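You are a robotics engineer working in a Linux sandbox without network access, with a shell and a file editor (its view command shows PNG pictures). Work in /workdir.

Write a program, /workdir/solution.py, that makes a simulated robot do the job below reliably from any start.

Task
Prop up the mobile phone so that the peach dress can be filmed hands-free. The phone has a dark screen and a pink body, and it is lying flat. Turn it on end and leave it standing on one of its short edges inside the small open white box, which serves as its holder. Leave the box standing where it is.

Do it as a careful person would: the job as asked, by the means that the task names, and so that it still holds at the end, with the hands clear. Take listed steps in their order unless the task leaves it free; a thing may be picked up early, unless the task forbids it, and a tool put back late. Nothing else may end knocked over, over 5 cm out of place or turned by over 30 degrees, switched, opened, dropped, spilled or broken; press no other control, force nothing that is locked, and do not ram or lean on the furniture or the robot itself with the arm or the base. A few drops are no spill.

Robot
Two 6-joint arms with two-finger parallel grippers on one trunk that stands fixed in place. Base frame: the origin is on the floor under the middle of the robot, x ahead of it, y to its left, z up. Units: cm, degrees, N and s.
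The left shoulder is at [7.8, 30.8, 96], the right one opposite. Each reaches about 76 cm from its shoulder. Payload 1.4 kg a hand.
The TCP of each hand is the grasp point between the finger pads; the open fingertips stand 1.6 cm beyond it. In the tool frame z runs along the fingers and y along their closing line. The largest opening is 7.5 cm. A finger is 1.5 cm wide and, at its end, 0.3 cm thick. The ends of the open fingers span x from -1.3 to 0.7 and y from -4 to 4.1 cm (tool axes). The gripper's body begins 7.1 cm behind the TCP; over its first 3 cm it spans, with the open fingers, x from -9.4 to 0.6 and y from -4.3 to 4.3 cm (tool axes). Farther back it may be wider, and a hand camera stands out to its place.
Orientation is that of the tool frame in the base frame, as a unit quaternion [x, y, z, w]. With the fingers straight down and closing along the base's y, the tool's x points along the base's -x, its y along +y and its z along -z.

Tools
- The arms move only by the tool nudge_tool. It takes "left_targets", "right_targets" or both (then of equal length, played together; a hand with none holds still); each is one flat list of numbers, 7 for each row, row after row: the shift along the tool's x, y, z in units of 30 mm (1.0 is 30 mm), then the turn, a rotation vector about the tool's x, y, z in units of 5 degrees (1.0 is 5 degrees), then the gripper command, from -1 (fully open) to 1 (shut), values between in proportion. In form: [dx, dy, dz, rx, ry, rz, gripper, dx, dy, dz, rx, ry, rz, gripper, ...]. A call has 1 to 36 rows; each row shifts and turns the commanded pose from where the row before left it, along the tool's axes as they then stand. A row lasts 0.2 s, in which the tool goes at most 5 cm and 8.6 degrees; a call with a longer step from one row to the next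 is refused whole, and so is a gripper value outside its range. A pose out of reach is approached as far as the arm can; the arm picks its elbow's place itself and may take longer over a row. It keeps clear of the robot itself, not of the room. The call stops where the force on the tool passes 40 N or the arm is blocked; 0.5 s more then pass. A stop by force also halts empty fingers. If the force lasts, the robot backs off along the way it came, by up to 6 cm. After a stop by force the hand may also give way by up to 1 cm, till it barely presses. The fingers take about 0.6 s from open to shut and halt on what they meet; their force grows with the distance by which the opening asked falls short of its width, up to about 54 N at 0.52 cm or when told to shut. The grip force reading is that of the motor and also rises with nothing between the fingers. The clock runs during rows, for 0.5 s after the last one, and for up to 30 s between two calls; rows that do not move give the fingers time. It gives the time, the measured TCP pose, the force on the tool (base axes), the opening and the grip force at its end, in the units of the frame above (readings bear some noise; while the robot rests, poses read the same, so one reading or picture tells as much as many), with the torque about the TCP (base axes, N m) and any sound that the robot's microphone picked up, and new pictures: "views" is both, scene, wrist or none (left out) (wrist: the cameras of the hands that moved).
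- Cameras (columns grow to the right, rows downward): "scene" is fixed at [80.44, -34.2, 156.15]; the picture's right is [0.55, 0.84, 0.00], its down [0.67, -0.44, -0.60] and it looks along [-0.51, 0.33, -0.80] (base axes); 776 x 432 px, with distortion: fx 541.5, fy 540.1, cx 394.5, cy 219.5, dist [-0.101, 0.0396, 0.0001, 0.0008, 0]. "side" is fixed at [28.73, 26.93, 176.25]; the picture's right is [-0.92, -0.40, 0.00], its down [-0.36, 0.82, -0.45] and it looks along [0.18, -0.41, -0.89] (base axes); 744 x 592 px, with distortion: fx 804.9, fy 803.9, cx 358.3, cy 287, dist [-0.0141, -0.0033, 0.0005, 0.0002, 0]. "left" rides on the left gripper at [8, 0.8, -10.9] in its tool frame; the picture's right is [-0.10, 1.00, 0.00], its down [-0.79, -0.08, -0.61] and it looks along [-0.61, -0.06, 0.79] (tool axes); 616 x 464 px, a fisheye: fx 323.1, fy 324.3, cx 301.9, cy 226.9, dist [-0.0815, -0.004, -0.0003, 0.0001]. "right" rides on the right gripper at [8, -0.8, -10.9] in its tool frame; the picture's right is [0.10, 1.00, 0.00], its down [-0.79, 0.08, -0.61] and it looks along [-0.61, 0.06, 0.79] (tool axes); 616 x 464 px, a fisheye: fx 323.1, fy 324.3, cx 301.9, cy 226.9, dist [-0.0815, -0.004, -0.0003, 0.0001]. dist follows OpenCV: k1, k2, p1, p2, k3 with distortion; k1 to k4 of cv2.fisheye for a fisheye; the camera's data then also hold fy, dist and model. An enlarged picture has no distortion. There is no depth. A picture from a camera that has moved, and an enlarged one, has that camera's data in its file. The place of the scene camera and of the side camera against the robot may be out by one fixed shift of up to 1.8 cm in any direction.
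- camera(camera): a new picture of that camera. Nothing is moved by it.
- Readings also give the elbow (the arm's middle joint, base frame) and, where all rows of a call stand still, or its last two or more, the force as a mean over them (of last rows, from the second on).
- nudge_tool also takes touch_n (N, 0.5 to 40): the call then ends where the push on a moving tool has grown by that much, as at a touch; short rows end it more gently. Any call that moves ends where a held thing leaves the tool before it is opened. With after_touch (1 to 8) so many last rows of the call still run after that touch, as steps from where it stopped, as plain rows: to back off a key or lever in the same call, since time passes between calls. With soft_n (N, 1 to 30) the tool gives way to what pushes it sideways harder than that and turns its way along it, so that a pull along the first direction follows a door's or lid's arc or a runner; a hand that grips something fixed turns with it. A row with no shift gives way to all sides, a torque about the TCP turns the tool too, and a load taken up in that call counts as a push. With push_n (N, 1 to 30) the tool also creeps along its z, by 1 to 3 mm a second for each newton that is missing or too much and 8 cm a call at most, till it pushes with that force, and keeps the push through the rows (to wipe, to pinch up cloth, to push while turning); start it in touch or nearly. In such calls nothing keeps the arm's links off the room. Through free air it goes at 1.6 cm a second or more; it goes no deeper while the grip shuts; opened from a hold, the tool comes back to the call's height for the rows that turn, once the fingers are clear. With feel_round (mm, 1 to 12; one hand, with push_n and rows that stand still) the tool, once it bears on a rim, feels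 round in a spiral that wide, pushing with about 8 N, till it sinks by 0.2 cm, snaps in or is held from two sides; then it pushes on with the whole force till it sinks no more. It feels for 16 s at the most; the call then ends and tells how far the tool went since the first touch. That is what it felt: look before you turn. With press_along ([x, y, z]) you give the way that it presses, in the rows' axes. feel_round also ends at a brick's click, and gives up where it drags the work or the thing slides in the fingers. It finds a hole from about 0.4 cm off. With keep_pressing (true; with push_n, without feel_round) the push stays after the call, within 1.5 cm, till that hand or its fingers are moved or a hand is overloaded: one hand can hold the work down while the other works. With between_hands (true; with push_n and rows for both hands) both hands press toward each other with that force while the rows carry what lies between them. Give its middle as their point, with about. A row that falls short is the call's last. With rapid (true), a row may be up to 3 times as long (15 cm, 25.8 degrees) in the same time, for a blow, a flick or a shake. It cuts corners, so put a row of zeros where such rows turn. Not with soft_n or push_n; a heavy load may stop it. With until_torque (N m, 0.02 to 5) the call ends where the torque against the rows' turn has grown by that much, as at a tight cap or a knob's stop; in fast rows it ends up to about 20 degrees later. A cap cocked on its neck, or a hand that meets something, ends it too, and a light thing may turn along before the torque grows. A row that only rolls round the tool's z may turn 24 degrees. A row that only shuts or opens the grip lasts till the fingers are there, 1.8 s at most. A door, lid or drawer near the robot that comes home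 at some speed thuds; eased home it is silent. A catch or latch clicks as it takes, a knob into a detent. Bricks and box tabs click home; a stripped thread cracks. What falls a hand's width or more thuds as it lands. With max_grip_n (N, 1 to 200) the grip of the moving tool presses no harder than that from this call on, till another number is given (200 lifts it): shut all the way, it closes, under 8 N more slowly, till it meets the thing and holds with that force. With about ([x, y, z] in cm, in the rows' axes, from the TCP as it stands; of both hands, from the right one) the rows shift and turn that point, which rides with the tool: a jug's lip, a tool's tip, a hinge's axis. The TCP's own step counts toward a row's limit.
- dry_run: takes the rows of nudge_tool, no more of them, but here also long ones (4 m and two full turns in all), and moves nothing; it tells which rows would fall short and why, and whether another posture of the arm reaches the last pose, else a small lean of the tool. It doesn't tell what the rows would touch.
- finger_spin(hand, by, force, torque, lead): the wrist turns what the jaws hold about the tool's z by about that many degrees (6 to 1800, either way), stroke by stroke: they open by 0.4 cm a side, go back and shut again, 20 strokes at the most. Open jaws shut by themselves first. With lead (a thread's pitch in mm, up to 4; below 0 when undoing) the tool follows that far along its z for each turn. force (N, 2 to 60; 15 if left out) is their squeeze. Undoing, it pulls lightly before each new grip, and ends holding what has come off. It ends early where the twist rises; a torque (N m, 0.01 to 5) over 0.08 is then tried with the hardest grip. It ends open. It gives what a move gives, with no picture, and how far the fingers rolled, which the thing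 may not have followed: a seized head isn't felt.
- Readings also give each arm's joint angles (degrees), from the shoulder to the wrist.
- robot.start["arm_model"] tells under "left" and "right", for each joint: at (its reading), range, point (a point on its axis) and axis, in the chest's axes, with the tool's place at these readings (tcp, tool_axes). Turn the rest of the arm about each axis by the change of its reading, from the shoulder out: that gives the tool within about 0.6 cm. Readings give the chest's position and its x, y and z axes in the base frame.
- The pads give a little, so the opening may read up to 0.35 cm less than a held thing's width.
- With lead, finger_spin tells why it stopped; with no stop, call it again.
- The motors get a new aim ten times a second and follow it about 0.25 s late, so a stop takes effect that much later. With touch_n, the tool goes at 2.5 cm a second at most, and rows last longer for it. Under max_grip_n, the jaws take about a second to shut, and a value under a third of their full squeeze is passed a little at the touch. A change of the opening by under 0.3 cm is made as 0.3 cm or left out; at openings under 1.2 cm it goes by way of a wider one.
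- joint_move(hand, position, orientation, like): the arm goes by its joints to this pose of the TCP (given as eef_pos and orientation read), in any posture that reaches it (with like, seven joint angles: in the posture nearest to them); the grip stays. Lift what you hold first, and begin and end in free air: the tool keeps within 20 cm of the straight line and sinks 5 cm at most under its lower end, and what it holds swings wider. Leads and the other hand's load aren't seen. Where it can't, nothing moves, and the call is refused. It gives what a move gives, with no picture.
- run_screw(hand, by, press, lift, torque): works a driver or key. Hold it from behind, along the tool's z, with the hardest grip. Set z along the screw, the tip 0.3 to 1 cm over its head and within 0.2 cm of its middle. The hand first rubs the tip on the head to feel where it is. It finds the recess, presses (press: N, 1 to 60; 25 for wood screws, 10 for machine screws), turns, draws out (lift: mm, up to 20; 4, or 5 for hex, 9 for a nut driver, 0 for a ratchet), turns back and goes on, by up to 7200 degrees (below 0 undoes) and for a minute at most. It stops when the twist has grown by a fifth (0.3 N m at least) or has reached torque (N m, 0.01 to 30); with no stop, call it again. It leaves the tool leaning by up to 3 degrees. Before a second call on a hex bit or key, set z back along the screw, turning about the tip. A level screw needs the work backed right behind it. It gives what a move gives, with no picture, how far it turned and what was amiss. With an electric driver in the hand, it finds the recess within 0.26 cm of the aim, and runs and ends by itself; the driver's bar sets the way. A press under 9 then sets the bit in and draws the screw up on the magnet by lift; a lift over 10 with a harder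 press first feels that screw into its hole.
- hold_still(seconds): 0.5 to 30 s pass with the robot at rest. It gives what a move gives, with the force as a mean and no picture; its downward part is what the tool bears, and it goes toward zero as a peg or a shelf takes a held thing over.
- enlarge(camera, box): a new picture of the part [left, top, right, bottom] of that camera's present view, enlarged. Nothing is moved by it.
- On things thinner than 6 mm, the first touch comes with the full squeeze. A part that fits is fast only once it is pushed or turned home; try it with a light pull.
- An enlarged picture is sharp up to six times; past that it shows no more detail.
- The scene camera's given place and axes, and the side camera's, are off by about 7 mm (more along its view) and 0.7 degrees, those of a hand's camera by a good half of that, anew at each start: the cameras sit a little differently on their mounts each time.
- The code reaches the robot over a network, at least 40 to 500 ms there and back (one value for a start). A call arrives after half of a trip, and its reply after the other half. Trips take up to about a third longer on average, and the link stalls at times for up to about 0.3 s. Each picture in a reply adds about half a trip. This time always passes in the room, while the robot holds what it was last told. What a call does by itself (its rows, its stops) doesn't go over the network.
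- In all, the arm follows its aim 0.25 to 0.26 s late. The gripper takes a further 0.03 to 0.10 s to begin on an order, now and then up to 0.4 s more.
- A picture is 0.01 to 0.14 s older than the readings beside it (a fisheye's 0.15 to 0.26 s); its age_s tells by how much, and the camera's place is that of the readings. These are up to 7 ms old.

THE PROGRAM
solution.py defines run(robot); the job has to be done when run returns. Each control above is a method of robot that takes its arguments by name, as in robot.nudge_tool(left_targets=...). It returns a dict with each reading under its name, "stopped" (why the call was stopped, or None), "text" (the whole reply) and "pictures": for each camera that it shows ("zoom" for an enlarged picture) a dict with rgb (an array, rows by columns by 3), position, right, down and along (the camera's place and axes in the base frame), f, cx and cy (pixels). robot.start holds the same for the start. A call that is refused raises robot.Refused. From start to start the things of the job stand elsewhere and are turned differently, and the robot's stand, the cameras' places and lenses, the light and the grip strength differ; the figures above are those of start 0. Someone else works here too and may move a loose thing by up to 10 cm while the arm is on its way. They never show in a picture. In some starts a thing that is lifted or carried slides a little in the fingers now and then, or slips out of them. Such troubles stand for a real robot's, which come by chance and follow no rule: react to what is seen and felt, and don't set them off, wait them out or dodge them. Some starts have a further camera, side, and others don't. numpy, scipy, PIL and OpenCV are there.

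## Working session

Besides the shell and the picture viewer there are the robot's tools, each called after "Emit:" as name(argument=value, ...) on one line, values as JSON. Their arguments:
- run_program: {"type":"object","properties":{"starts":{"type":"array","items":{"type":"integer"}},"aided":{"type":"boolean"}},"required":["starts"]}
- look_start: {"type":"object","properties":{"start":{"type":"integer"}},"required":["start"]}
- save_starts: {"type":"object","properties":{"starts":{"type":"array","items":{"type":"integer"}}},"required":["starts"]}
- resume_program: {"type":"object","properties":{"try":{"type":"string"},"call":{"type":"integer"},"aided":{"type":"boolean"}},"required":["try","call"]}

Start 0 reads:
clock: 0.0
left_eef_pos: [29.25, 41.91, 99.3]
left_orientation: [0.0, 1.0, -0.001, 0.004]
left_wrist_force: [0.8, 0.6, 0.1]
left_wrist_torque: [0.0, -0.03, 0.01]
left_opening: 7.49
left_gripper_force: 0.0
left_joint angles: [-23.4, 6.0, 0.0, 95.2, 78.4, 89.8, -23.4]
left_elbow: [10.41, 31.9, 122.31]
right_eef_pos: [28.59, -17.25, 99.48]
right_orientation: [0.002, 1.0, 0.005, 0.002]
right_wrist_force: [-0.5, 0.7, 0.6]
right_wrist_torque: [0.02, -0.02, -0.02]
right_opening: 7.49
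right_gripper_force: 0.1
right_joint angles: [25.0, 5.4, 0.0, 95.6, 78.6, 89.6, 25.2]
right_elbow: [10.09, -28.08, 122.3]
chest position: [0.01, -0.0, 96.0]
chest axes: [[1.0, -0.0002, 0.0], [0.0002, 1.0, 0.0], [0.0, 0.0, 1.0]]
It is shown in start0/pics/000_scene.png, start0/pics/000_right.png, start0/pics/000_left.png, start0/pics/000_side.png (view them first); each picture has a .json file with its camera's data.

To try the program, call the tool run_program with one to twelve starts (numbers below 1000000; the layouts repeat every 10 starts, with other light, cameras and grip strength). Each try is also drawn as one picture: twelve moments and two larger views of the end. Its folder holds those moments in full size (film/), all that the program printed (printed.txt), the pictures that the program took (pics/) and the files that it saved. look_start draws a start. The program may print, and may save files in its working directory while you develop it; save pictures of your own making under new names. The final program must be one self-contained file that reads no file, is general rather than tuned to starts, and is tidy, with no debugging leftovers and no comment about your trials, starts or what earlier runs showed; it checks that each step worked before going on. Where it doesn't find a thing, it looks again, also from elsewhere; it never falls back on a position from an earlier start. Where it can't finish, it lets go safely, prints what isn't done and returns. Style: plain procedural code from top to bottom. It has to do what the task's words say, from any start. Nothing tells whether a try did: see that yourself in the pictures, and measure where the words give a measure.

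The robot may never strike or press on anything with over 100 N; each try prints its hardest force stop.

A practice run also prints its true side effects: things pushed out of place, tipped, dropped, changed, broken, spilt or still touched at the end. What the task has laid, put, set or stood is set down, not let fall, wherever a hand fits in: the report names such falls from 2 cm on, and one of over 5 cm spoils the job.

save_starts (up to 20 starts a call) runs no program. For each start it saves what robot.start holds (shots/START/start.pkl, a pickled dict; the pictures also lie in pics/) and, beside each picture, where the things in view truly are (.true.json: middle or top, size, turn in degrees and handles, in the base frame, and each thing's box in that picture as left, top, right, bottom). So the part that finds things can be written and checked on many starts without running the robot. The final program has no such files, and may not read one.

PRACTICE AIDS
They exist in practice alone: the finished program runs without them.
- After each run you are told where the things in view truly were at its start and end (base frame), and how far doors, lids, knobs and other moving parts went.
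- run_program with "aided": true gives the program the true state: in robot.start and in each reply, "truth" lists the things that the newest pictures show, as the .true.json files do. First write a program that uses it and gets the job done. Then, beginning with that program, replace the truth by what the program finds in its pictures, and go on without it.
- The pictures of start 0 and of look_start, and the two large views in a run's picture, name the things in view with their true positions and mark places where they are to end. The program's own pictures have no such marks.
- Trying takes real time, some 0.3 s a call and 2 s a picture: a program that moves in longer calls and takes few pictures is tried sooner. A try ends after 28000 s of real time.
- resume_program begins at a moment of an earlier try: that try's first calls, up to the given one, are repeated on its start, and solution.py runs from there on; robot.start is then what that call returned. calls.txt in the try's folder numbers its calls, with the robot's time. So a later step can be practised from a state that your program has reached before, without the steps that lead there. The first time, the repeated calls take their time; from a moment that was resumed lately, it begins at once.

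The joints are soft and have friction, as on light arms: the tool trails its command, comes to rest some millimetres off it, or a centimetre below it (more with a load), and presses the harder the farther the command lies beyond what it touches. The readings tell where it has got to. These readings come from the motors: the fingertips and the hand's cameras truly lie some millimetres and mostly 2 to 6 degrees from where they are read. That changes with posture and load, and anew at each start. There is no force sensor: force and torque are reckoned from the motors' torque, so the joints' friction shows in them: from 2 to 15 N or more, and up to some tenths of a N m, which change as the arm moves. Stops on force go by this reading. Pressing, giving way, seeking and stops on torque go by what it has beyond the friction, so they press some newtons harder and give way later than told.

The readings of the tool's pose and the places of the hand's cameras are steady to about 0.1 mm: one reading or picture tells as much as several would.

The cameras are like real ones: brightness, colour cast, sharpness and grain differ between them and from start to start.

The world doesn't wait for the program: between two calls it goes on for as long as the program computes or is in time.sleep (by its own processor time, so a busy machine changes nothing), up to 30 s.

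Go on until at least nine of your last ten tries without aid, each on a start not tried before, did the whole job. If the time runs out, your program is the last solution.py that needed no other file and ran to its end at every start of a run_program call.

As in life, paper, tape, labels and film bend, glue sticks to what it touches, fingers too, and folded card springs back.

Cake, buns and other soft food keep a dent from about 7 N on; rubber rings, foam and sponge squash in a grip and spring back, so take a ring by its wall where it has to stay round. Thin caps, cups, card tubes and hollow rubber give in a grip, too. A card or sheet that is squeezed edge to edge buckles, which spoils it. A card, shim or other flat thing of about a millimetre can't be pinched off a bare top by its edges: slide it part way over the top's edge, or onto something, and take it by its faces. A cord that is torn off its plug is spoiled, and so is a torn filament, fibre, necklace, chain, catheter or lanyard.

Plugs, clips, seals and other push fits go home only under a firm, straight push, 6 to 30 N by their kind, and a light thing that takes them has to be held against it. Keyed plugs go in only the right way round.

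```bash
cd /workdir; ls -laR . | head -50; cat start0/pics/*.json; nproc; free -g; python3 -c "import cv2, scipy, numpy; print(cv2.__version__, scipy.__version__, numpy.__version__)"
```

```text
.:
total 16
drwxr-xr-x  4 agent agent 4096 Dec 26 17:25 .
drwxr-xr-x 22 root  root  4096 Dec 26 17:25 ..
drwxr-xr-x  2 agent agent 4096 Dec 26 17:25 pics
drwxr-xr-x  3 agent agent 4096 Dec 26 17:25 start0

./pics:
total 8
drwxr-xr-x 2 agent agent 4096 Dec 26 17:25 .
drwxr-xr-x 4 agent agent 4096 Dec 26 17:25 ..

./start0:
total 12
drwxr-xr-x 3 agent agent 4096 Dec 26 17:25 .
drwxr-xr-x 4 agent agent 4096 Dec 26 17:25 ..
drwxr-xr-x 2 agent agent 4096 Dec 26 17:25 pics

./start0/pics:
total 1768
drwxr-xr-x 2 agent agent   4096 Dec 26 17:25 .
drwxr-xr-x 3 agent agent   4096 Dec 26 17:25 ..
-rw-r--r-- 1 agent agent    272 Jan  1  1970 000_left.json
-rw-r--r-- 1 agent agent 408843 Jan  1  1970 000_left.png
-rw-r--r-- 1 agent agent    271 Jan  1  1970 000_right.json
-rw-r--r-- 1 agent agent 367839 Jan  1  1970 000_right.png
-rw-r--r-- 1 agent agent    271 Jan  1  1970 000_scene.json
-rw-r--r-- 1 agent agent 417820 Jan  1  1970 000_scene.png
-rw-r--r-- 1 agent agent    276 Jan  1  1970 000_side.json
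-rw-r--r-- 1 agent agent 583281 Jan  1  1970 000_side.png
{"position": [21.22, 42.75, 110.26], "right": [0.0972, 0.9953, -0.0017], "down": [0.7834, -0.0755, 0.617], "along": [0.6139, -0.0612, -0.787], "f": 323.1, "cx": 301.9, "cy": 226.9, "fy": 324.3, "dist": [-0.0815, -0.004, -0.0003, 0.0001], "model": "fisheye", "age_s": 0.21}{"position": [20.54, -18.23, 110.4], "right": [-0.095, 0.9955, 0.0082], "down": [0.7854, 0.0699, 0.615], "along": [0.6115, 0.0649, -0.7885], "f": 323.1, "cx": 301.9, "cy": 226.9, "fy": 324.3, "dist": [-0.0815, -0.004, -0.0003, 0.0001], "model": "fisheye", "age_s": 0.167}{"position": [80.44, -34.2, 156.15], "right": [0.5457, 0.838, 0.0], "down": [0.6681, -0.4351, -0.6036], "along": [-0.5058, 0.3294, -0.7973], "f": 541.5, "cx": 394.5, "cy": 219.5, "fy": 540.1, "dist": [-0.101, 0.0396, 0.0001, 0.0008, 0], "model": "radial", "age_s": 0.085}{"position": [28.73, 26.93, 176.25], "right": [-0.9176, -0.3974, 0.0], "down": [-0.3556, 0.8211, -0.4464], "along": [0.1774, -0.4096, -0.8948], "f": 804.9, "cx": 358.3, "cy": 287.0, "fy": 803.9, "dist": [-0.0141, -0.0033, 0.0005, 0.0002, 0], "model": "radial", "age_s": 0.072}2
               total        used        free      shared  buff/cache   available
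Mem:               3           0           3           0           0           3
Swap:              0           0           0
4.12.0 1.16.1 2.3.5
```

View /workdir/start0/pics/000_scene.png

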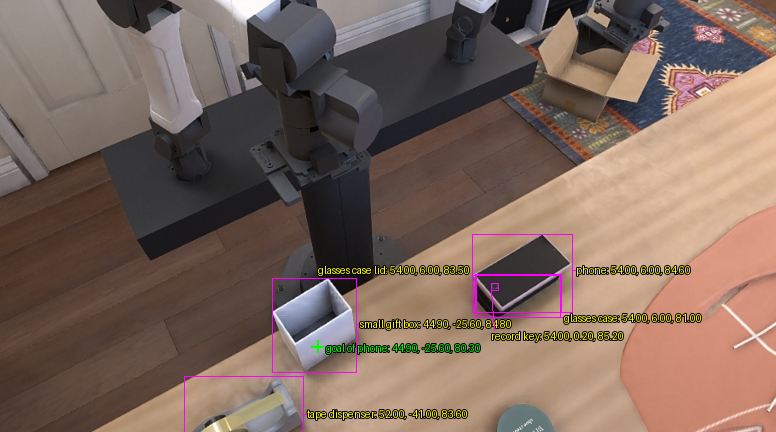

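View /workdir/start0/pics/000_right.png

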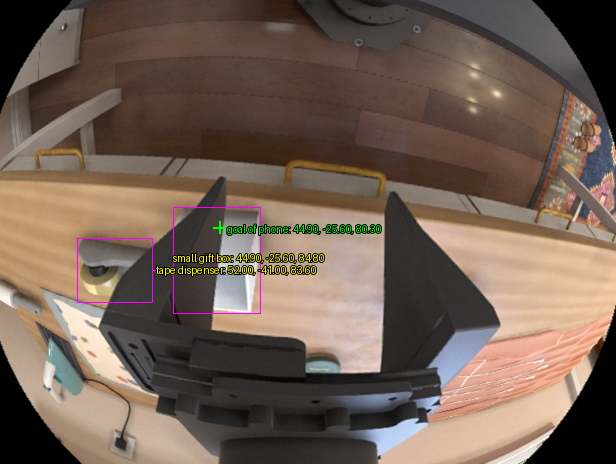

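View /workdir/start0/pics/000_left.png

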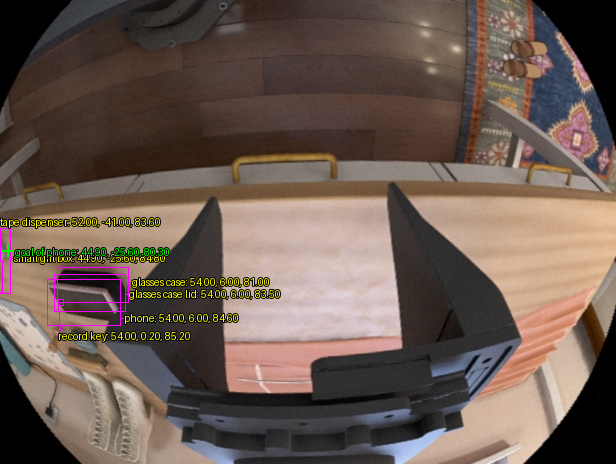

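View /workdir/start0/pics/000_side.png

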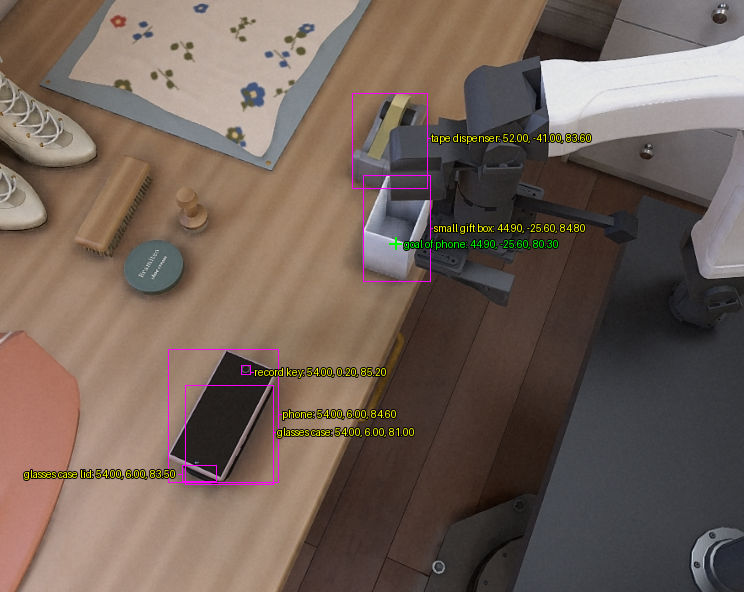

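Emit:
save_starts(starts=[0,1,2,3,4,5,6,7,8,9,10,11,12,13,14,15,16,17,18,19])

```text
shots/0: start.pkl, pics/000_scene.true.json, pics/000_right.true.json, pics/000_left.true.json, pics/000_side.true.json
shots/1: start.pkl, pics/000_scene.true.json, pics/000_right.true.json, pics/000_left.true.json, pics/000_side.true.json
shots/2: start.pkl, pics/000_scene.true.json, pics/000_right.true.json, pics/000_left.true.json, pics/000_side.true.json
shots/3: start.pkl, pics/000_scene.true.json, pics/000_right.true.json, pics/000_left.true.json, pics/000_side.true.json
shots/4: start.pkl, pics/000_scene.true.json, pics/000_right.true.json, pics/000_left.true.json, pics/000_side.true.json
shots/5: start.pkl, pics/000_scene.true.json, pics/000_right.true.json, pics/000_left.true.json, pics/000_side.true.json
shots/6: start.pkl, pics/000_scene.true.json, pics/000_right.true.json, pics/000_left.true.json, pics/000_side.true.json
shots/7: start.pkl, pics/000_scene.true.json, pics/000_right.true.json, pics/000_left.true.json, pics/000_side.true.json
shots/8: start.pkl, pics/000_scene.true.json, pics/000_right.true.json, pics/000_left.true.json, pics/000_side.true.json
shots/9: start.pkl, pics/000_scene.true.json, pics/000_right.true.json, pics/000_left.true.json, pics/000_side.true.json
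shots/10: start.pkl, pics/000_scene.true.json, pics/000_right.true.json, pics/000_left.true.json, pics/000_side.true.json
shots/11: start.pkl, pics/000_scene.true.json, pics/000_right.true.json, pics/000_left.true.json, pics/000_side.true.json
shots/12: start.pkl, pics/000_scene.true.json, pics/000_right.true.json, pics/000_left.true.json, pics/000_side.true.json
shots/13: start.pkl, pics/000_scene.true.json, pics/000_right.true.json, pics/000_left.true.json, pics/000_side.true.json
shots/14: start.pkl, pics/000_scene.true.json, pics/000_right.true.json, pics/000_left.true.json, pics/000_side.true.json
shots/15: start.pkl, pics/000_scene.true.json, pics/000_right.true.json, pics/000_left.true.json, pics/000_side.true.json
shots/16: start.pkl, pics/000_scene.true.json, pics/000_right.true.json, pics/000_left.true.json, pics/000_side.true.json
shots/17: start.pkl, pics/000_scene.true.json, pics/000_right.true.json, pics/000_left.true.json, pics/000_side.true.json
shots/18: start.pkl, pics/000_scene.true.json, pics/000_right.true.json, pics/000_left.true.json, pics/000_side.true.json
shots/19: start.pkl, pics/000_scene.true.json, pics/000_right.true.json, pics/000_left.true.json, pics/000_side.true.json
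```

```bash
cd /workdir; ls -R shots/0 shots/1; for f in shots/0/pics/*.true.json; do echo $f; cat $f; echo; done; python3 -c "
import pickle
d=pickle.load(open('shots/0/start.pkl','rb'))
for k,v in d.items():
    if k=='pictures':
        for c,p in v.items(): print(c,{a:(b if a!='rgb' else b.shape) for a,b in p.items()})
    else: print(k,':',v)
"
```

```text
shots/0:
pics
start.pkl

shots/0/pics:
000_left.json
000_left.png
000_left.true.json
000_right.json
000_right.png
000_right.true.json
000_scene.json
000_scene.png
000_scene.true.json
000_side.json
000_side.png
000_side.true.json

shots/1:
pics
start.pkl

shots/1/pics:
000_left.json
000_left.png
000_left.true.json
000_right.json
000_right.png
000_right.true.json
000_scene.json
000_scene.png
000_scene.true.json
000_side.json
000_side.png
000_side.true.json
shots/0/pics/000_left.true.json
{"time_s": 0.0, "things": [{"name": "phone", "centre": [54.0, 6.0, 84.6], "size": [14.8, 7.3, 1.1], "yaw": -90.0, "tilt": 0, "foot_top_z": [84.1, 85.1], "box": [47, 279, 120, 325]}, {"name": "small gift box", "top": [44.9, -25.6, 80.3], "size": [5.0, 8.0], "yaw": -177.0}, {"name": "small gift box", "centre": [44.9, -25.6, 84.8], "size": [6.2, 9.2, 9.7], "yaw": -177.0, "tilt": 0, "foot_top_z": [80.0, 89.7], "box": [-24, 228, 10, 293]}, {"name": "record key", "centre": [54.0, 0.2, 85.2], "handles": [[54.0, 0.2, 85.4]], "moves": "slides", "axis": [0.0, 0.0, -1.0], "now": -0.0, "shut_open": [0.0, 0.2], "box": [58, 299, 63, 305]}, {"name": "tape dispenser", "centre": [52.0, -41.0, 83.6], "size": [15.0, 5.8, 7.2], "yaw": -90.0, "tilt": 0, "foot_top_z": [80.0, 87.2], "box": [-22, 261, 2, 292]}, {"name": "glasses case lid", "centre": [54.0, 6.0, 83.5], "moves": "turns", "axis": [0.0, -1.0, 0.0], "pivot": [50.9, 6.0, 82.1], "now": -0.0, "shut_open":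 [0.0, 105.0], "box": [54, 274, 125, 311]}, {"name": "glasses case", "centre": [54.0, 6.0, 81.0], "size": [15.0, 6.2, 2.1], "yaw": -90.0, "tilt": 0, "foot_top_z": [80.0, 82.1], "box": [57, 267, 128, 302]}]}
shots/0/pics/000_right.true.json
{"time_s": 0.0, "things": [{"name": "phone", "centre": [54.0, 6.0, 84.6], "size": [14.8, 7.3, 1.1], "yaw": -90.0, "tilt": 0, "foot_top_z": [84.1, 85.1]}, {"name": "small gift box", "top": [44.9, -25.6, 80.3], "size": [5.0, 8.0], "yaw": -177.0}, {"name": "small gift box", "centre": [44.9, -25.6, 84.8], "size": [6.2, 9.2, 9.7], "yaw": -177.0, "tilt": 0, "foot_top_z": [80.0, 89.7], "box": [173, 207, 260, 313]}, {"name": "record key", "centre": [54.0, 0.2, 85.2], "handles": [[54.0, 0.2, 85.4]], "moves": "slides", "axis": [0.0, 0.0, -1.0], "now": -0.0, "shut_open": [0.0, 0.2]}, {"name": "tape dispenser", "centre": [52.0, -41.0, 83.6], "size": [15.0, 5.8, 7.2], "yaw": -90.0, "tilt": 0, "foot_top_z": [80.0, 87.2], "box": [77, 238, 152, 302]}, {"name": "glasses case lid", "centre": [54.0, 6.0, 83.5], "moves": "turns", "axis": [0.0, -1.0, 0.0], "pivot": [50.9, 6.0, 82.1], "now": -0.0, "shut_open": [0.0, 105.0]}, {"name": "glasses case", "centre": [54.0, 6.0, 81.0], "size": [15.0, 6.2, 2.1], "yaw": -90.0, "tilt": 0, "foot_top_z": [80.0, 82.1]}]}
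shots/0/pics/000_scene.true.json
{"time_s": 0.0, "things": [{"name": "phone", "centre": [54.0, 6.0, 84.6], "size": [14.8, 7.3, 1.1], "yaw": -90.0, "tilt": 0, "foot_top_z": [84.1, 85.1], "box": [472, 234, 572, 312]}, {"name": "small gift box", "top": [44.9, -25.6, 80.3], "size": [5.0, 8.0], "yaw": -177.0}, {"name": "small gift box", "centre": [44.9, -25.6, 84.8], "size": [6.2, 9.2, 9.7], "yaw": -177.0, "tilt": 0, "foot_top_z": [80.0, 89.7], "box": [272, 278, 356, 372]}, {"name": "record key", "centre": [54.0, 0.2, 85.2], "handles": [[54.0, 0.2, 85.4]], "moves": "slides", "axis": [0.0, 0.0, -1.0], "now": -0.0, "shut_open": [0.0, 0.2], "box": [491, 283, 498, 290]}, {"name": "tape dispenser", "centre": [52.0, -41.0, 83.6], "size": [15.0, 5.8, 7.2], "yaw": -90.0, "tilt": 0, "foot_top_z": [80.0, 87.2], "box": [184, 376, 303, 451]}, {"name": "glasses case lid", "centre": [54.0, 6.0, 83.5], "moves": "turns", "axis": [0.0, -1.0, 0.0], "pivot": [50.9, 6.0, 82.1], "now": -0.0, "shut_open": [0.0, 105.0], "box": [476, 274, 561, 312]}, {"name": "glasses case", "centre": [54.0, 6.0, 81.0], "size": [15.0, 6.2, 2.1], "yaw": -90.0, "tilt": 0, "foot_top_z": [80.0, 82.1], "box": [475, 275, 560, 317]}]}
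shots/0/pics/000_side.true.json
{"time_s": 0.0, "things": [{"name": "phone", "centre": [54.0, 6.0, 84.6], "size": [14.8, 7.3, 1.1], "yaw": -90.0, "tilt": 0, "foot_top_z": [84.1, 85.1], "box": [168, 349, 278, 482]}, {"name": "small gift box", "top": [44.9, -25.6, 80.3], "size": [5.0, 8.0], "yaw": -177.0}, {"name": "small gift box", "centre": [44.9, -25.6, 84.8], "size": [6.2, 9.2, 9.7], "yaw": -177.0, "tilt": 0, "foot_top_z": [80.0, 89.7], "box": [363, 175, 430, 281]}, {"name": "record key", "centre": [54.0, 0.2, 85.2], "handles": [[54.0, 0.2, 85.4]], "moves": "slides", "axis": [0.0, 0.0, -1.0], "now": -0.0, "shut_open": [0.0, 0.2], "box": [241, 365, 250, 374]}, {"name": "tape dispenser", "centre": [52.0, -41.0, 83.6], "size": [15.0, 5.8, 7.2], "yaw": -90.0, "tilt": 0, "foot_top_z": [80.0, 87.2], "box": [352, 93, 427, 188]}, {"name": "glasses case lid", "centre": [54.0, 6.0, 83.5], "moves": "turns", "axis": [0.0, -1.0, 0.0], "pivot": [50.9, 6.0, 82.1], "now": -0.0, "shut_open": [0.0, 105.0], "box": [182, 465, 216, 481]}, {"name": "glasses case", "centre": [54.0, 6.0, 81.0], "size": [15.0, 6.2, 2.1], "yaw": -90.0, "tilt": 0, "foot_top_z": [80.0, 82.1], "box": [185, 385, 273, 484]}]}
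stopped : None
text : clock: 0.0
left_eef_pos: [29.25, 41.91, 99.3]
left_orientation: [0.0, 1.0, -0.001, 0.004]
left_wrist_force: [0.8, 0.6, 0.1]
left_wrist_torque: [0.0, -0.03, 0.01]
left_opening: 7.49
left_gripper_force: 0.0
left_joint angles: [-23.4, 6.0, 0.0, 95.2, 78.4, 89.8, -23.4]
left_elbow: [10.41, 31.9, 122.31]
right_eef_pos: [28.59, -17.25, 99.48]
right_orientation: [0.002, 1.0, 0.005, 0.002]
right_wrist_force: [-0.5, 0.7, 0.6]
right_wrist_torque: [0.02, -0.02, -0.02]
right_opening: 7.49
right_gripper_force: 0.1
right_joint angles: [25.0, 5.4, 0.0, 95.6, 78.6, 89.6, 25.2]
right_elbow: [10.09, -28.08, 122.3]
chest position: [0.01, -0.0, 96.0]
chest axes: [[1.0, -0.0002, 0.0], [0.0002, 1.0, 0.0], [0.0, 0.0, 1.0]]
clock : 0.0
left_eef_pos : [29.25, 41.91, 99.3]
left_orientation : [0.0, 1.0, -0.001, 0.004]
left_wrist_force : [0.8, 0.6, 0.1]
left_wrist_torque : [0.0, -0.03, 0.01]
left_opening : 7.49
left_gripper_force : 0.0
left_joint angles : [-23.4, 6.0, 0.0, 95.2, 78.4, 89.8, -23.4]
left_elbow : [10.41, 31.9, 122.31]
right_eef_pos : [28.59, -17.25, 99.48]
right_orientation : [0.002, 1.0, 0.005, 0.002]
right_wrist_force : [-0.5, 0.7, 0.6]
right_wrist_torque : [0.02, -0.02, -0.02]
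right_opening : 7.49
right_gripper_force : 0.1
right_joint angles : [25.0, 5.4, 0.0, 95.6, 78.6, 89.6, 25.2]
right_elbow : [10.09, -28.08, 122.3]
chest position : [0.01, -0.0, 96.0]
chest axes : [[1.0, -0.0002, 0.0], [0.0002, 1.0, 0.0], [0.0, 0.0, 1.0]]
scene {'position': array([ 80.44, -34.2 , 156.15]), 'right': array([0.5457, 0.838 , 0.    ]), 'down': array([ 0.6681, -0.4351, -0.6036]), 'along': array([-0.5058,  0.3294, -0.7973]), 'f': 541.5, 'cx': 394.5, 'cy': 219.5, 'fy': 540.1, 'dist': array([-1.01e-01,  3.96e-02,  1.00e-04,  8.00e-04,  0.00e+00]), 'model': 'radial', 'age_s': 0.085, 'rgb': (432, 776, 3)}
right {'position': array([ 20.54, -18.23, 110.4 ]), 'right': array([-0.095 ,  0.9955,  0.0082]), 'down': array([0.7854, 0.0699, 0.615 ]), 'along': array([ 0.6115,  0.0649, -0.7885]), 'f': 323.1, 'cx': 301.9, 'cy': 226.9, 'fy': 324.3, 'dist': array([-0.0815, -0.004 , -0.0003,  0.0001]), 'model': 'fisheye', 'age_s': 0.167, 'rgb': (464, 616, 3)}
left {'position': array([ 21.22,  42.75, 110.26]), 'right': array([ 0.0972,  0.9953, -0.0017]), 'down': array([ 0.7834, -0.0755,  0.617 ]), 'along': array([ 0.6139, -0.0612, -0.787 ]), 'f': 323.1, 'cx': 301.9, 'cy': 226.9, 'fy': 324.3, 'dist': array([-0.0815, -0.004 , -0.0003,  0.0001]), 'model': 'fisheye', 'age_s': 0.21, 'rgb': (464, 616, 3)}
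side {'position': array([ 28.73,  26.93, 176.25]), 'right': array([-0.9176, -0.3974,  0.    ]), 'down': array([-0.3556,  0.8211, -0.4464]), 'along': array([ 0.1774, -0.4096, -0.8948]), 'f': 804.9, 'cx': 358.3, 'cy': 287.0, 'fy': 803.9, 'dist': array([-0.0141, -0.0033,  0.0005,  0.0002,  0.    ]), 'model': 'radial', 'age_s': 0.072, 'rgb': (592, 744, 3)}
arm_model : {'left': {'at': [-23.43, 5.98, 0.0, 95.22, 78.45, 89.78, -23.4], 'range': [[-148.0, 173.0], [-88.0, 118.0], [0.0, 0.0], [2.0, 175.0], [-88.0, 88.0], [2.0, 178.0], [-118.0, 118.0]], 'point': [[6.0, 30.0, -4.09], [7.84, 30.79, 0.0], [7.84, 30.79, 0.0], [10.36, 31.89, 26.26], [33.48, 41.9, 27.38], [37.15, 43.5, 20.01], [33.55, 41.92, 16.45]], 'axis': [[0.0, 0.0, -1.0], [-0.3976, 0.9176, 0.0], [0.0, 0.0, 0.0], [-0.3976, 0.9176, 0.0], [-0.3976, 0.9176, 0.0], [0.9176, 0.3976, 0.0061], [-0.0071, 0.0011, 1.0]], 'slides': [False, False, False, False, False, False, False], 'tcp': [29.24, 41.91, 3.32], 'tool_axes': [[-1.0, -0.0005, -0.0071], [-0.0005, 1.0, -0.0011], [0.0071, -0.0011, -1.0]]}, 'right': {'at': [25.02, 5.39, 0.0, 95.57, 78.61, 89.59, 25.17], 'range': [[-148.0, 173.0], [-88.0, 118.0], [0.0, 0.0], [2.0, 175.0], [-88.0, 88.0], [2.0, 178.0], [-118.0, 118.0]], 'point': [[6.0, -30.0, -4.09], [7.81, -29.15, 0.0], [7.81, -29.15, 0.0], [10.06, -28.1, 26.28], [32.89, -17.45, 27.52], [36.52, -15.76, 20.15], [32.95, -17.39, 16.59]], 'axis': [[0.0, 0.0, 1.0], [-0.4229, 0.9062, 0.0], [0.0, 0.0, 0.0], [-0.4229, 0.9062, 0.0], [-0.4229, 0.9062, 0.0], [-0.9061, -0.4229, -0.0076], [0.0039, 0.0097, -0.9999]], 'slides': [False, False, False, False, False, False, False], 'tcp': [28.6, -17.25, 3.47], 'tool_axes': [[-1.0, 0.0027, -0.0039], [0.0026, 1.0, 0.0097], [0.0039, 0.0097, -0.9999]]}}
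```

```bash
cd /workdir; cat > summ.py <<'E'
import json,pickle,sys,os
import numpy as np
for s in map(int,sys.argv[1:]):
    d=pickle.load(open(f'shots/{s}/start.pkl','rb'))
    t=json.load(open(f'shots/{s}/pics/000_scene.true.json'))['things']
    print('==',s,list(d['pictures']),'L',d['left_eef_pos'],'R',d['right_eef_pos'],'chest',d['chest position'], 'scene',d['pictures']['scene']['position'],d['pictures']['scene']['rgb'].shape, d['pictures']['scene']['f'])
    for x in t:
        print('   ',x['name'],x.get('centre',x.get('top')),x.get('size'),x.get('yaw'),x.get('foot_top_z'),x.get('box'))
E
python3 summ.py $(seq 0 19)
python3 -c "
from PIL import Image
for cam in ['scene','side']:
  for k in range(2):
    ims=[]
    import os
    W=Image.new('RGB',(776*2,5*432 if cam=='scene' else 5*432))
    for i in range(10):
        p=f'shots/{k*10+i}/pics/000_{cam}.png'
        if os.path.exists(p):
            im=Image.open(p); im.thumbnail((776,432)); W.paste(im,((i%2)*776,(i//2)*432))
    W.save(f'm_{cam}{k}.png')
"
```

```text
== 0 ['scene', 'right', 'left', 'side'] L [29.25, 41.91, 99.3] R [28.59, -17.25, 99.48] chest [0.01, -0.0, 96.0] scene [ 80.44 -34.2  156.15] (432, 776, 3) 541.5
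    phone [54.0, 6.0, 84.6] [14.8, 7.3, 1.1] -90.0 [84.1, 85.1] [472, 234, 572, 312]
    small gift box [44.9, -25.6, 80.3] [5.0, 8.0] -177.0 None None
    small gift box [44.9, -25.6, 84.8] [6.2, 9.2, 9.7] -177.0 [80.0, 89.7] [272, 278, 356, 372]
    record key [54.0, 0.2, 85.2] None None None [491, 283, 498, 290]
    tape dispenser [52.0, -41.0, 83.6] [15.0, 5.8, 7.2] -90.0 [80.0, 87.2] [184, 376, 303, 451]
    glasses case lid [54.0, 6.0, 83.5] None None None [476, 274, 561, 312]
    glasses case [54.0, 6.0, 81.0] [15.0, 6.2, 2.1] -90.0 [80.0, 82.1] [475, 275, 560, 317]
== 1 ['scene', 'right', 'left', 'side'] L [26.34, 7.38, 99.47] R [31.0, -24.3, 99.42] chest [0.0, 0.01, 96.01] scene [ 91.58 -15.14 133.39] (432, 776, 3) 541.5
    phone [49.0, 1.0, 84.6] [14.8, 7.3, 1.1] -90.0 [84.1, 85.1] [419, 316, 552, 378]
    small gift box [40.9, -21.1, 80.3] [5.0, 8.0] 166.0 None None
    small gift box [40.9, -21.1, 84.8] [6.2, 9.2, 9.7] 166.0 [80.0, 89.7] [251, 271, 341, 364]
    glasses case lid [49.0, 1.0, 83.5] None None None [420, 345, 544, 384]
    record key [49.0, -4.8, 85.2] None None None [433, 344, 442, 351]
    glasses case [49.0, 1.0, 81.0] [15.0, 6.2, 2.1] -90.0 [80.0, 82.1] [420, 359, 543, 394]
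    tape dispenser [47.0, -46.0, 83.6] [15.0, 5.8, 7.2] -90.0 [80.0, 87.2] [22, 344, 166, 429]
    polish dauber [67.0, -23.0, 83.7] [4.0, 4.0, 7.4] -90.0 [80.0, 87.4] None
    third bench drawer [55.8, -16.3, 67.3] None None None None
    polish lid [68.0, -14.0, 81.5] [8.1, 7.9, 1.1] -90.0 [80.9, 82.0] None
    polish tin [68.0, -14.0, 80.8] [7.1, 7.1, 1.6] -90.0 [80.0, 81.6] None
== 2 ['scene', 'right', 'left', 'side'] L [31.4, 11.1, 99.54] R [29.98, -14.51, 99.43] chest [0.0, 0.01, 96.0] scene [ 90.08 -29.55 134.88] (432, 776, 3) 541.5
    phone [54.0, 6.0, 84.6] [14.8, 7.3, 1.1] -90.0 [84.1, 85.1] [443, 272, 567, 348]
    small gift box [44.9, -18.2, 80.3] [5.0, 8.0] -76.0 None None
    small gift box [44.9, -18.2, 84.8] [6.2, 9.2, 9.7] -76.0 [80.0, 89.7] [259, 265, 348, 383]
    glasses case lid [54.0, 6.0, 83.5] None None None [448, 312, 556, 352]
    record key [54.0, 0.2, 85.2] None None None [464, 315, 472, 323]
    glasses case [54.0, 6.0, 81.0] [15.0, 6.2, 2.1] -90.0 [80.0, 82.1] [447, 316, 555, 362]
    tape dispenser [52.0, -41.0, 83.6] [15.0, 5.8, 7.2] -90.0 [80.0, 87.2] [64, 389, 206, 449]
    third bench drawer [60.8, -11.3, 67.3] None None None None
== 3 ['scene', 'right', 'left', 'side'] L [29.87, 15.26, 99.41] R [30.61, -13.03, 99.38] chest [0.01, -0.0, 96.02] scene [102.93  -2.25 130.01] (432, 776, 3) 541.5
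    phone [54.0, 11.0, 84.6] [14.8, 7.3, 1.1] -90.0 [84.1, 85.1] [407, 306, 538, 359]
    small gift box [52.6, -9.2, 80.3] [5.0, 8.0] -81.0 None None
    small gift box [52.6, -9.2, 84.8] [6.2, 9.2, 9.7] -81.0 [80.0, 89.7] [269, 275, 337, 394]
    glasses case lid [54.0, 11.0, 83.5] None None None [407, 332, 531, 368]
    record key [54.0, 5.2, 85.2] None None None [418, 327, 427, 334]
    glasses case [54.0, 11.0, 81.0] [15.0, 6.2, 2.1] -90.0 [80.0, 82.1] [407, 346, 530, 379]
    tape dispenser [52.0, -36.0, 83.6] [15.0, 5.8, 7.2] -90.0 [80.0, 87.2] [20, 316, 159, 391]
    third bench drawer [60.8, -6.3, 67.3] None None None None
    polish dauber [72.0, -13.0, 83.7] [4.0, 4.0, 7.4] -90.0 [80.0, 87.4] None
== 4 ['scene', 'right', 'left', 'side'] L [30.22, 13.84, 99.57] R [31.09, -11.96, 99.49] chest [-0.01, -0.0, 96.0] scene [ 82.12  26.81 146.94] (432, 776, 3) 513.6
    phone [59.0, 11.0, 84.6] [14.8, 7.3, 1.1] -90.0 [84.1, 85.1] [323, 347, 450, 451]
    small gift box [52.8, -6.4, 80.3] [5.0, 8.0] 109.0 None None
    small gift box [52.8, -6.4, 84.8] [6.2, 9.2, 9.7] 109.0 [80.0, 89.7] [270, 251, 341, 347]
    record key [59.0, 5.2, 85.2] None None None [344, 367, 352, 376]
    glasses case lid [59.0, 11.0, 83.5] None None None [336, 399, 443, 447]
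    glasses case [59.0, 11.0, 81.0] [15.0, 6.2, 2.1] -90.0 [80.0, 82.1] [334, 397, 442, 451]
    tape dispenser [57.0, -36.0, 83.6] [15.0, 5.8, 7.2] -90.0 [80.0, 87.2] [117, 213, 203, 282]
== 5 ['scene', 'right', 'left', 'side'] L [29.36, 15.41, 99.42] R [24.91, -10.85, 102.3] chest [0.01, -0.01, 95.99] scene [ 82.26  24.24 142.28] (432, 776, 3) 528.9
    phone [54.0, 11.0, 84.6] [14.8, 7.3, 1.1] -90.0 [84.1, 85.1] [321, 335, 458, 432]
    small gift box [47.6, -2.8, 80.3] [5.0, 8.0] 105.0 None None
    glasses case lid [54.0, 11.0, 83.5] None None None [332, 388, 453, 432]
    small gift box [47.6, -2.8, 84.8] [6.2, 9.2, 9.7] 105.0 [80.0, 89.7] [279, 249, 350, 353]
    record key [54.0, 5.2, 85.2] None None None [342, 355, 351, 364]
    glasses case [54.0, 11.0, 81.0] [15.0, 6.2, 2.1] -90.0 [80.0, 82.1] [331, 388, 451, 438]
    tape dispenser [52.0, -36.0, 83.6] [15.0, 5.8, 7.2] -90.0 [80.0, 87.2] [75, 224, 172, 294]
== 6 ['scene', 'right', 'left', 'side'] L [29.86, 40.11, 99.33] R [31.36, -23.93, 99.44] chest [0.01, 0.01, 96.0] scene [ 40.12 -56.01 158.72] (432, 776, 3) 506.4
    phone [54.0, 1.0, 84.6] [14.8, 7.3, 1.1] -90.0 [84.1, 85.1] [459, 140, 503, 207]
    small gift box [49.1, -30.4, 80.3] [5.0, 8.0] 26.0 None None
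    small gift box [49.1, -30.4, 84.8] [6.2, 9.2, 9.7] 26.0 [80.0, 89.7] [426, 288, 496, 378]
    record key [54.0, -4.8, 85.2] None None None [479, 193, 486, 198]
    tape dispenser [52.0, -46.0, 83.6] [15.0, 5.8, 7.2] -90.0 [80.0, 87.2] [456, 386, 503, 450]
    glasses case lid [54.0, 1.0, 83.5] None None None [463, 205, 497, 213]
    glasses case [54.0, 1.0, 81.0] [15.0, 6.2, 2.1] -90.0 [80.0, 82.1] [462, 205, 497, 218]
    polish dauber [72.0, -23.0, 83.7] [4.0, 4.0, 7.4] -90.0 [80.0, 87.4] [579, 279, 611, 314]
    third bench drawer [60.8, -16.3, 67.3] None None None [398, 270, 401, 321]
    second bench drawer [60.8, 34.2, 67.3] None None None [405, 84, 408, 123]
== 7 ['scene', 'right', 'left', 'side'] L [28.13, 43.44, 101.38] R [29.54, -15.35, 99.42] chest [0.01, -0.01, 95.97] scene [107.5   29.55 136.67] (432, 776, 3) 541.5
    phone [49.0, 6.0, 84.6] [14.8, 7.3, 1.1] -90.0 [84.1, 85.1] [280, 318, 392, 372]
    small gift box [48.8, -18.8, 80.3] [5.0, 8.0] 75.0 None None
    small gift box [48.8, -18.8, 84.8] [6.2, 9.2, 9.7] 75.0 [80.0, 89.7] [147, 265, 229, 359]
    record key [49.0, 0.2, 85.2] None None None [295, 330, 303, 336]
    glasses case lid [49.0, 6.0, 83.5] None None None [286, 349, 389, 379]
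    glasses case [49.0, 6.0, 81.0] [15.0, 6.2, 2.1] -90.0 [80.0, 82.1] [286, 357, 389, 388]
    tape dispenser [47.0, -41.0, 83.6] [15.0, 5.8, 7.2] -90.0 [80.0, 87.2] [46, 263, 138, 320]
    polish dauber [67.0, -18.0, 83.7] [4.0, 4.0, 7.4] -90.0 [80.0, 87.4] [100, 373, 138, 429]
    third bench drawer [55.8, -11.3, 67.3] None None None None
    polish lid [68.0, -9.0, 81.5] [8.1, 7.9, 1.1] -90.0 [80.9, 82.0] [140, 406, 207, 449]
    polish tin [68.0, -9.0, 80.8] [7.1, 7.1, 1.6] -90.0 [80.0, 81.6] [198, 435, 206, 449]
    second bench drawer [55.8, 39.2, 67.3] None None None None
== 8 ['scene', 'right', 'left', 'side'] L [28.48, 42.79, 99.22] R [29.12, -16.03, 99.43] chest [-0.01, -0.01, 96.01] scene [ 76.68 -45.46 146.07] (432, 776, 3) 533.4
    phone [54.0, 6.0, 84.6] [14.8, 7.3, 1.1] -90.0 [84.1, 85.1] [481, 220, 573, 300]
    small gift box [46.2, -22.1, 80.3] [5.0, 8.0] -3.0 None None
    small gift box [46.2, -22.1, 84.8] [6.2, 9.2, 9.7] -3.0 [80.0, 89.7] [315, 289, 401, 397]
    record key [54.0, 0.2, 85.2] None None None [504, 274, 511, 280]
    glasses case lid [54.0, 6.0, 83.5] None None None [486, 257, 562, 303]
    glasses case [54.0, 6.0, 81.0] [15.0, 6.2, 2.1] -90.0 [80.0, 82.1] [485, 258, 562, 310]
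    tape dispenser [52.0, -41.0, 83.6] [15.0, 5.8, 7.2] -90.0 [80.0, 87.2] [281, 416, 341, 451]
== 9 ['scene', 'right', 'left', 'side'] L [26.5, 6.84, 99.47] R [31.49, -23.77, 99.43] chest [0.01, 0.01, 95.98] scene [ 81.66  33.1  128.92] (432, 776, 3) 541.5
    phone [49.0, 1.0, 84.6] [14.8, 7.3, 1.1] -90.0 [84.1, 85.1] [325, 310, 457, 405]
    small gift box [48.0, -16.5, 80.3] [5.0, 8.0] 113.0 None None
    small gift box [48.0, -16.5, 84.8] [6.2, 9.2, 9.7] 113.0 [80.0, 89.7] [260, 237, 337, 339]
    glasses case lid [49.0, 1.0, 83.5] None None None [335, 349, 448, 410]
    record key [49.0, -4.8, 85.2] None None None [350, 323, 359, 331]
    glasses case [49.0, 1.0, 81.0] [15.0, 6.2, 2.1] -90.0 [80.0, 82.1] [335, 354, 448, 421]
    tape dispenser [47.0, -46.0, 83.6] [15.0, 5.8, 7.2] -90.0 [80.0, 87.2] [166, 193, 239, 257]
    polish dauber [67.0, -23.0, 83.7] [4.0, 4.0, 7.4] -90.0 [80.0, 87.4] [135, 312, 173, 370]
    third bench drawer [55.8, -16.3, 67.3] None None None None
    polish lid [68.0, -14.0, 81.5] [8.1, 7.9, 1.1] -90.0 [80.9, 82.0] [148, 365, 221, 426]
    polish tin [68.0, -14.0, 80.8] [7.1, 7.1, 1.6] -90.0 [80.0, 81.6] [157, 396, 220, 429]
== 10 ['scene', 'right', 'left', 'side'] L [29.13, 42.02, 99.37] R [28.46, -17.47, 99.47] chest [-0.0, 0.02, 95.98] scene [ 11.66 -85.76 165.34] (432, 776, 3) 541.5
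    phone [54.0, 6.0, 84.6] [14.8, 7.3, 1.1] -90.0 [84.1, 85.1] [422, 192, 473, 237]
    small gift box [44.9, -25.6, 80.3] [5.0, 8.0] -177.0 None None
    small gift box [44.9, -25.6, 84.8] [6.2, 9.2, 9.7] -177.0 [80.0, 89.7] [439, 283, 493, 358]
    record key [54.0, 0.2, 85.2] None None None None
    tape dispenser [52.0, -41.0, 83.6] [15.0, 5.8, 7.2] -90.0 [80.0, 87.2] [500, 337, 569, 429]
    glasses case lid [54.0, 6.0, 83.5] None None None [426, 206, 468, 242]
    glasses case [54.0, 6.0, 81.0] [15.0, 6.2, 2.1] -90.0 [80.0, 82.1] [426, 210, 467, 247]
== 11 ['scene', 'right', 'left', 'side'] L [29.24, 41.45, 99.14] R [32.86, -21.74, 99.46] chest [0.0, -0.02, 96.0] scene [ 60.52  71.18 139.57] (432, 776, 3) 541.5
    phone [49.0, 1.0, 84.6] [14.8, 7.3, 1.1] -90.0 [84.1, 85.1] [308, 276, 369, 339]
    small gift box [40.9, -21.1, 80.3] [5.0, 8.0] 166.0 None None
    small gift box [40.9, -21.1, 84.8] [6.2, 9.2, 9.7] 166.0 [80.0, 89.7] [335, 201, 368, 265]
    record key [49.0, -4.8, 85.2] None None None [326, 280, 332, 285]
    glasses case lid [49.0, 1.0, 83.5] None None None [325, 332, 363, 347]
    tape dispenser [47.0, -46.0, 83.6] [15.0, 5.8, 7.2] -90.0 [80.0, 87.2] [289, 172, 323, 220]
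    glasses case [49.0, 1.0, 81.0] [15.0, 6.2, 2.1] -90.0 [80.0, 82.1] [316, 314, 363, 356]
    polish dauber [67.0, -23.0, 83.7] [4.0, 4.0, 7.4] -90.0 [80.0, 87.4] [212, 235, 234, 274]
    third bench drawer [55.8, -16.3, 67.3] None None None None
    polish lid [68.0, -14.0, 81.5] [8.1, 7.9, 1.1] -90.0 [80.9, 82.0] [198, 274, 242, 304]
    polish tin [68.0, -14.0, 80.8] [7.1, 7.1, 1.6] -90.0 [80.0, 81.6] [202, 293, 241, 308]
    second bench drawer [55.8, 34.2, 67.3] None None None None
== 12 ['scene', 'right', 'left', 'side'] L [27.98, 43.65, 98.96] R [33.26, -21.15, 99.46] chest [0.01, -0.01, 95.99] scene [ 95.34  -2.42 152.31] (432, 776, 3) 541.5
    phone [54.0, 6.0, 84.6] [14.8, 7.3, 1.1] -90.0 [84.1, 85.1] [408, 318, 514, 368]
    small gift box [44.9, -18.2, 80.3] [5.0, 8.0] -76.0 None None
    small gift box [44.9, -18.2, 84.8] [6.2, 9.2, 9.7] -76.0 [80.0, 89.7] [275, 242, 328, 332]
    tape dispenser [52.0, -41.0, 83.6] [15.0, 5.8, 7.2] -90.0 [80.0, 87.2] [100, 303, 207, 354]
    record key [54.0, 0.2, 85.2] None None None [416, 335, 424, 343]
    glasses case lid [54.0, 6.0, 83.5] None None None [407, 339, 507, 371]
    glasses case [54.0, 6.0, 81.0] [15.0, 6.2, 2.1] -90.0 [80.0, 82.1] [407, 358, 508, 377]
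    polish dauber [72.0, -18.0, 83.7] [4.0, 4.0, 7.4] -90.0 [80.0, 87.4] [261, 444, 281, 450]
    third bench drawer [60.8, -11.3, 67.3] None None None None
== 13 ['scene', 'right', 'left', 'side'] L [30.37, 13.71, 99.5] R [26.09, -8.17, 99.41] chest [0.01, 0.01, 95.98] scene [ 99.52  -2.92 135.2 ] (432, 776, 3) 541.5
    phone [54.0, 11.0, 84.6] [14.8, 7.3, 1.1] -90.0 [84.1, 85.1] [418, 281, 545, 336]
    small gift box [52.6, -9.2, 80.3] [5.0, 8.0] -81.0 None None
    glasses case lid [54.0, 11.0, 83.5] None None None [419, 307, 538, 343]
    record key [54.0, 5.2, 85.2] None None None [430, 303, 439, 311]
    glasses case [54.0, 11.0, 81.0] [15.0, 6.2, 2.1] -90.0 [80.0, 82.1] [418, 317, 537, 352]
    small gift box [52.6, -9.2, 84.8] [6.2, 9.2, 9.7] -81.0 [80.0, 89.7] [283, 253, 351, 368]
    tape dispenser [52.0, -36.0, 83.6] [15.0, 5.8, 7.2] -90.0 [80.0, 87.2] [40, 295, 175, 369]
== 14 ['scene', 'right', 'left', 'side'] L [29.59, 15.33, 99.48] R [31.42, -11.56, 99.48] chest [0.01, -0.02, 95.99] scene [ 84.87  20.81 147.54] (432, 776, 3) 522.9
    phone [59.0, 11.0, 84.6] [14.8, 7.3, 1.1] -90.0 [84.1, 85.1] [343, 335, 470, 427]
    small gift box [52.8, -6.4, 80.3] [5.0, 8.0] 109.0 None None
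    small gift box [52.8, -6.4, 84.8] [6.2, 9.2, 9.7] 109.0 [80.0, 89.7] [278, 247, 342, 341]
    glasses case lid [59.0, 11.0, 83.5] None None None [353, 387, 464, 425]
    record key [59.0, 5.2, 85.2] None None None [361, 356, 370, 364]
    glasses case [59.0, 11.0, 81.0] [15.0, 6.2, 2.1] -90.0 [80.0, 82.1] [352, 386, 462, 430]
    tape dispenser [57.0, -36.0, 83.6] [15.0, 5.8, 7.2] -90.0 [80.0, 87.2] [98, 229, 193, 295]
== 15 ['scene', 'right', 'left', 'side'] L [29.2, 16.3, 99.41] R [26.36, -6.68, 99.47] chest [-0.0, 0.0, 96.01] scene [ 92.92  29.44 129.25] (432, 776, 3) 541.5
    phone [54.0, 11.0, 84.6] [14.8, 7.3, 1.1] -90.0 [84.1, 85.1] [327, 335, 477, 426]
    small gift box [47.6, -2.8, 80.3] [5.0, 8.0] 105.0 None None
    small gift box [47.6, -2.8, 84.8] [6.2, 9.2, 9.7] 105.0 [80.0, 89.7] [285, 253, 357, 362]
    glasses case lid [54.0, 11.0, 83.5] None None None [336, 383, 470, 431]
    record key [54.0, 5.2, 85.2] None None None [350, 352, 360, 361]
    glasses case [54.0, 11.0, 81.0] [15.0, 6.2, 2.1] -90.0 [80.0, 82.1] [336, 387, 469, 442]
    tape dispenser [52.0, -36.0, 83.6] [15.0, 5.8, 7.2] -90.0 [80.0, 87.2] [72, 236, 172, 308]
== 16 ['scene', 'right', 'left', 'side'] L [30.09, 40.25, 99.31] R [31.55, -23.69, 101.63] chest [0.01, 0.0, 95.99] scene [ 94.99  40.34 151.22] (432, 776, 3) 541.5
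    phone [54.0, 1.0, 84.6] [14.8, 7.3, 1.1] -90.0 [84.1, 85.1] [345, 306, 442, 382]
    small gift box [49.1, -30.4, 80.3] [5.0, 8.0] 26.0 None None
    small gift box [49.1, -30.4, 84.8] [6.2, 9.2, 9.7] 26.0 [80.0, 89.7] [261, 209, 323, 274]
    record key [54.0, -4.8, 85.2] None None None [363, 318, 370, 323]
    tape dispenser [52.0, -46.0, 83.6] [15.0, 5.8, 7.2] -90.0 [80.0, 87.2] [208, 198, 265, 254]
    glasses case lid [54.0, 1.0, 83.5] None None None [352, 338, 435, 384]
    glasses case [54.0, 1.0, 81.0] [15.0, 6.2, 2.1] -90.0 [80.0, 82.1] [352, 341, 435, 391]
    polish dauber [72.0, -23.0, 83.7] [4.0, 4.0, 7.4] -90.0 [80.0, 87.4] [202, 310, 229, 352]
    second bench drawer [60.8, 34.2, 67.3] None None None None
== 17 ['scene', 'right', 'left', 'side'] L [28.25, 43.53, 102.65] R [29.96, -14.63, 99.45] chest [0.0, -0.01, 96.0] scene [ 72.71 -41.4  150.32] (432, 776, 3) 502.8
    phone [49.0, 6.0, 84.6] [14.8, 7.3, 1.1] -90.0 [84.1, 85.1] [447, 206, 534, 281]
    small gift box [48.8, -18.8, 80.3] [5.0, 8.0] 75.0 None None
    small gift box [48.8, -18.8, 84.8] [6.2, 9.2, 9.7] 75.0 [80.0, 89.7] [349, 288, 421, 386]
    record key [49.0, 0.2, 85.2] None None None [466, 257, 473, 263]
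    glasses case lid [49.0, 6.0, 83.5] None None None [453, 240, 524, 283]
    glasses case [49.0, 6.0, 81.0] [15.0, 6.2, 2.1] -90.0 [80.0, 82.1] [452, 239, 525, 289]
    tape dispenser [47.0, -41.0, 83.6] [15.0, 5.8, 7.2] -90.0 [80.0, 87.2] [213, 384, 316, 450]
    polish dauber [67.0, -18.0, 83.7] [4.0, 4.0, 7.4] -90.0 [80.0, 87.4] [469, 406, 501, 445]
    third bench drawer [55.8, -11.3, 67.3] None None None None
    polish lid [68.0, -9.0, 81.5] [8.1, 7.9, 1.1] -90.0 [80.9, 82.0] [500, 360, 558, 417]
    polish tin [68.0, -9.0, 80.8] [7.1, 7.1, 1.6] -90.0 [80.0, 81.6] [502, 396, 529, 417]
    second bench drawer [55.8, 39.2, 67.3] None None None None
== 18 ['scene', 'right', 'left', 'side'] L [25.87, 8.93, 99.47] R [31.53, -23.36, 101.98] chest [-0.0, -0.01, 95.99] scene [ 90.93 -60.36 170.66] (432, 776, 3) 541.5
    phone [54.0, 6.0, 84.6] [14.8, 7.3, 1.1] -90.0 [84.1, 85.1] [443, 202, 511, 259]
    small gift box [46.2, -22.1, 80.3] [5.0, 8.0] -3.0 None None
    small gift box [46.2, -22.1, 84.8] [6.2, 9.2, 9.7] -3.0 [80.0, 89.7] [327, 252, 386, 327]
    glasses case lid [54.0, 6.0, 83.5] None None None [447, 226, 505, 262]
    record key [54.0, 0.2, 85.2] None None None None
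    tape dispenser [52.0, -41.0, 83.6] [15.0, 5.8, 7.2] -90.0 [80.0, 87.2] [263, 337, 347, 427]
    glasses case [54.0, 6.0, 81.0] [15.0, 6.2, 2.1] -90.0 [80.0, 82.1] [447, 229, 505, 267]
== 19 ['scene', 'right', 'left', 'side'] L [26.06, 7.96, 99.49] R [31.76, -23.36, 103.01] chest [-0.02, 0.01, 96.0] scene [ 90.48 -18.2  138.67] (432, 776, 3) 541.5
    phone [49.0, 1.0, 84.6] [14.8, 7.3, 1.1] -90.0 [84.1, 85.1] [426, 281, 553, 346]
    small gift box [48.0, -16.5, 80.3] [5.0, 8.0] 113.0 None None
    small gift box [48.0, -16.5, 84.8] [6.2, 9.2, 9.7] 113.0 [80.0, 89.7] [306, 268, 392, 386]
    glasses case lid [49.0, 1.0, 83.5] None None None [427, 313, 544, 351]
    record key [49.0, -4.8, 85.2] None None None [440, 312, 448, 321]
    glasses case [49.0, 1.0, 81.0] [15.0, 6.2, 2.1] -90.0 [80.0, 82.1] [427, 322, 544, 358]
    tape dispenser [47.0, -46.0, 83.6] [15.0, 5.8, 7.2] -90.0 [80.0, 87.2] [51, 324, 184, 406]
    polish dauber [67.0, -23.0, 83.7] [4.0, 4.0, 7.4] -90.0 [80.0, 87.4] None
    polish lid [68.0, -14.0, 81.5] [8.1, 7.9, 1.1] -90.0 [80.9, 82.0] None
    polish tin [68.0, -14.0, 80.8] [7.1, 7.1, 1.6] -90.0 [80.0, 81.6] None
    third bench drawer [55.8, -16.3, 67.3] None None None None
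```

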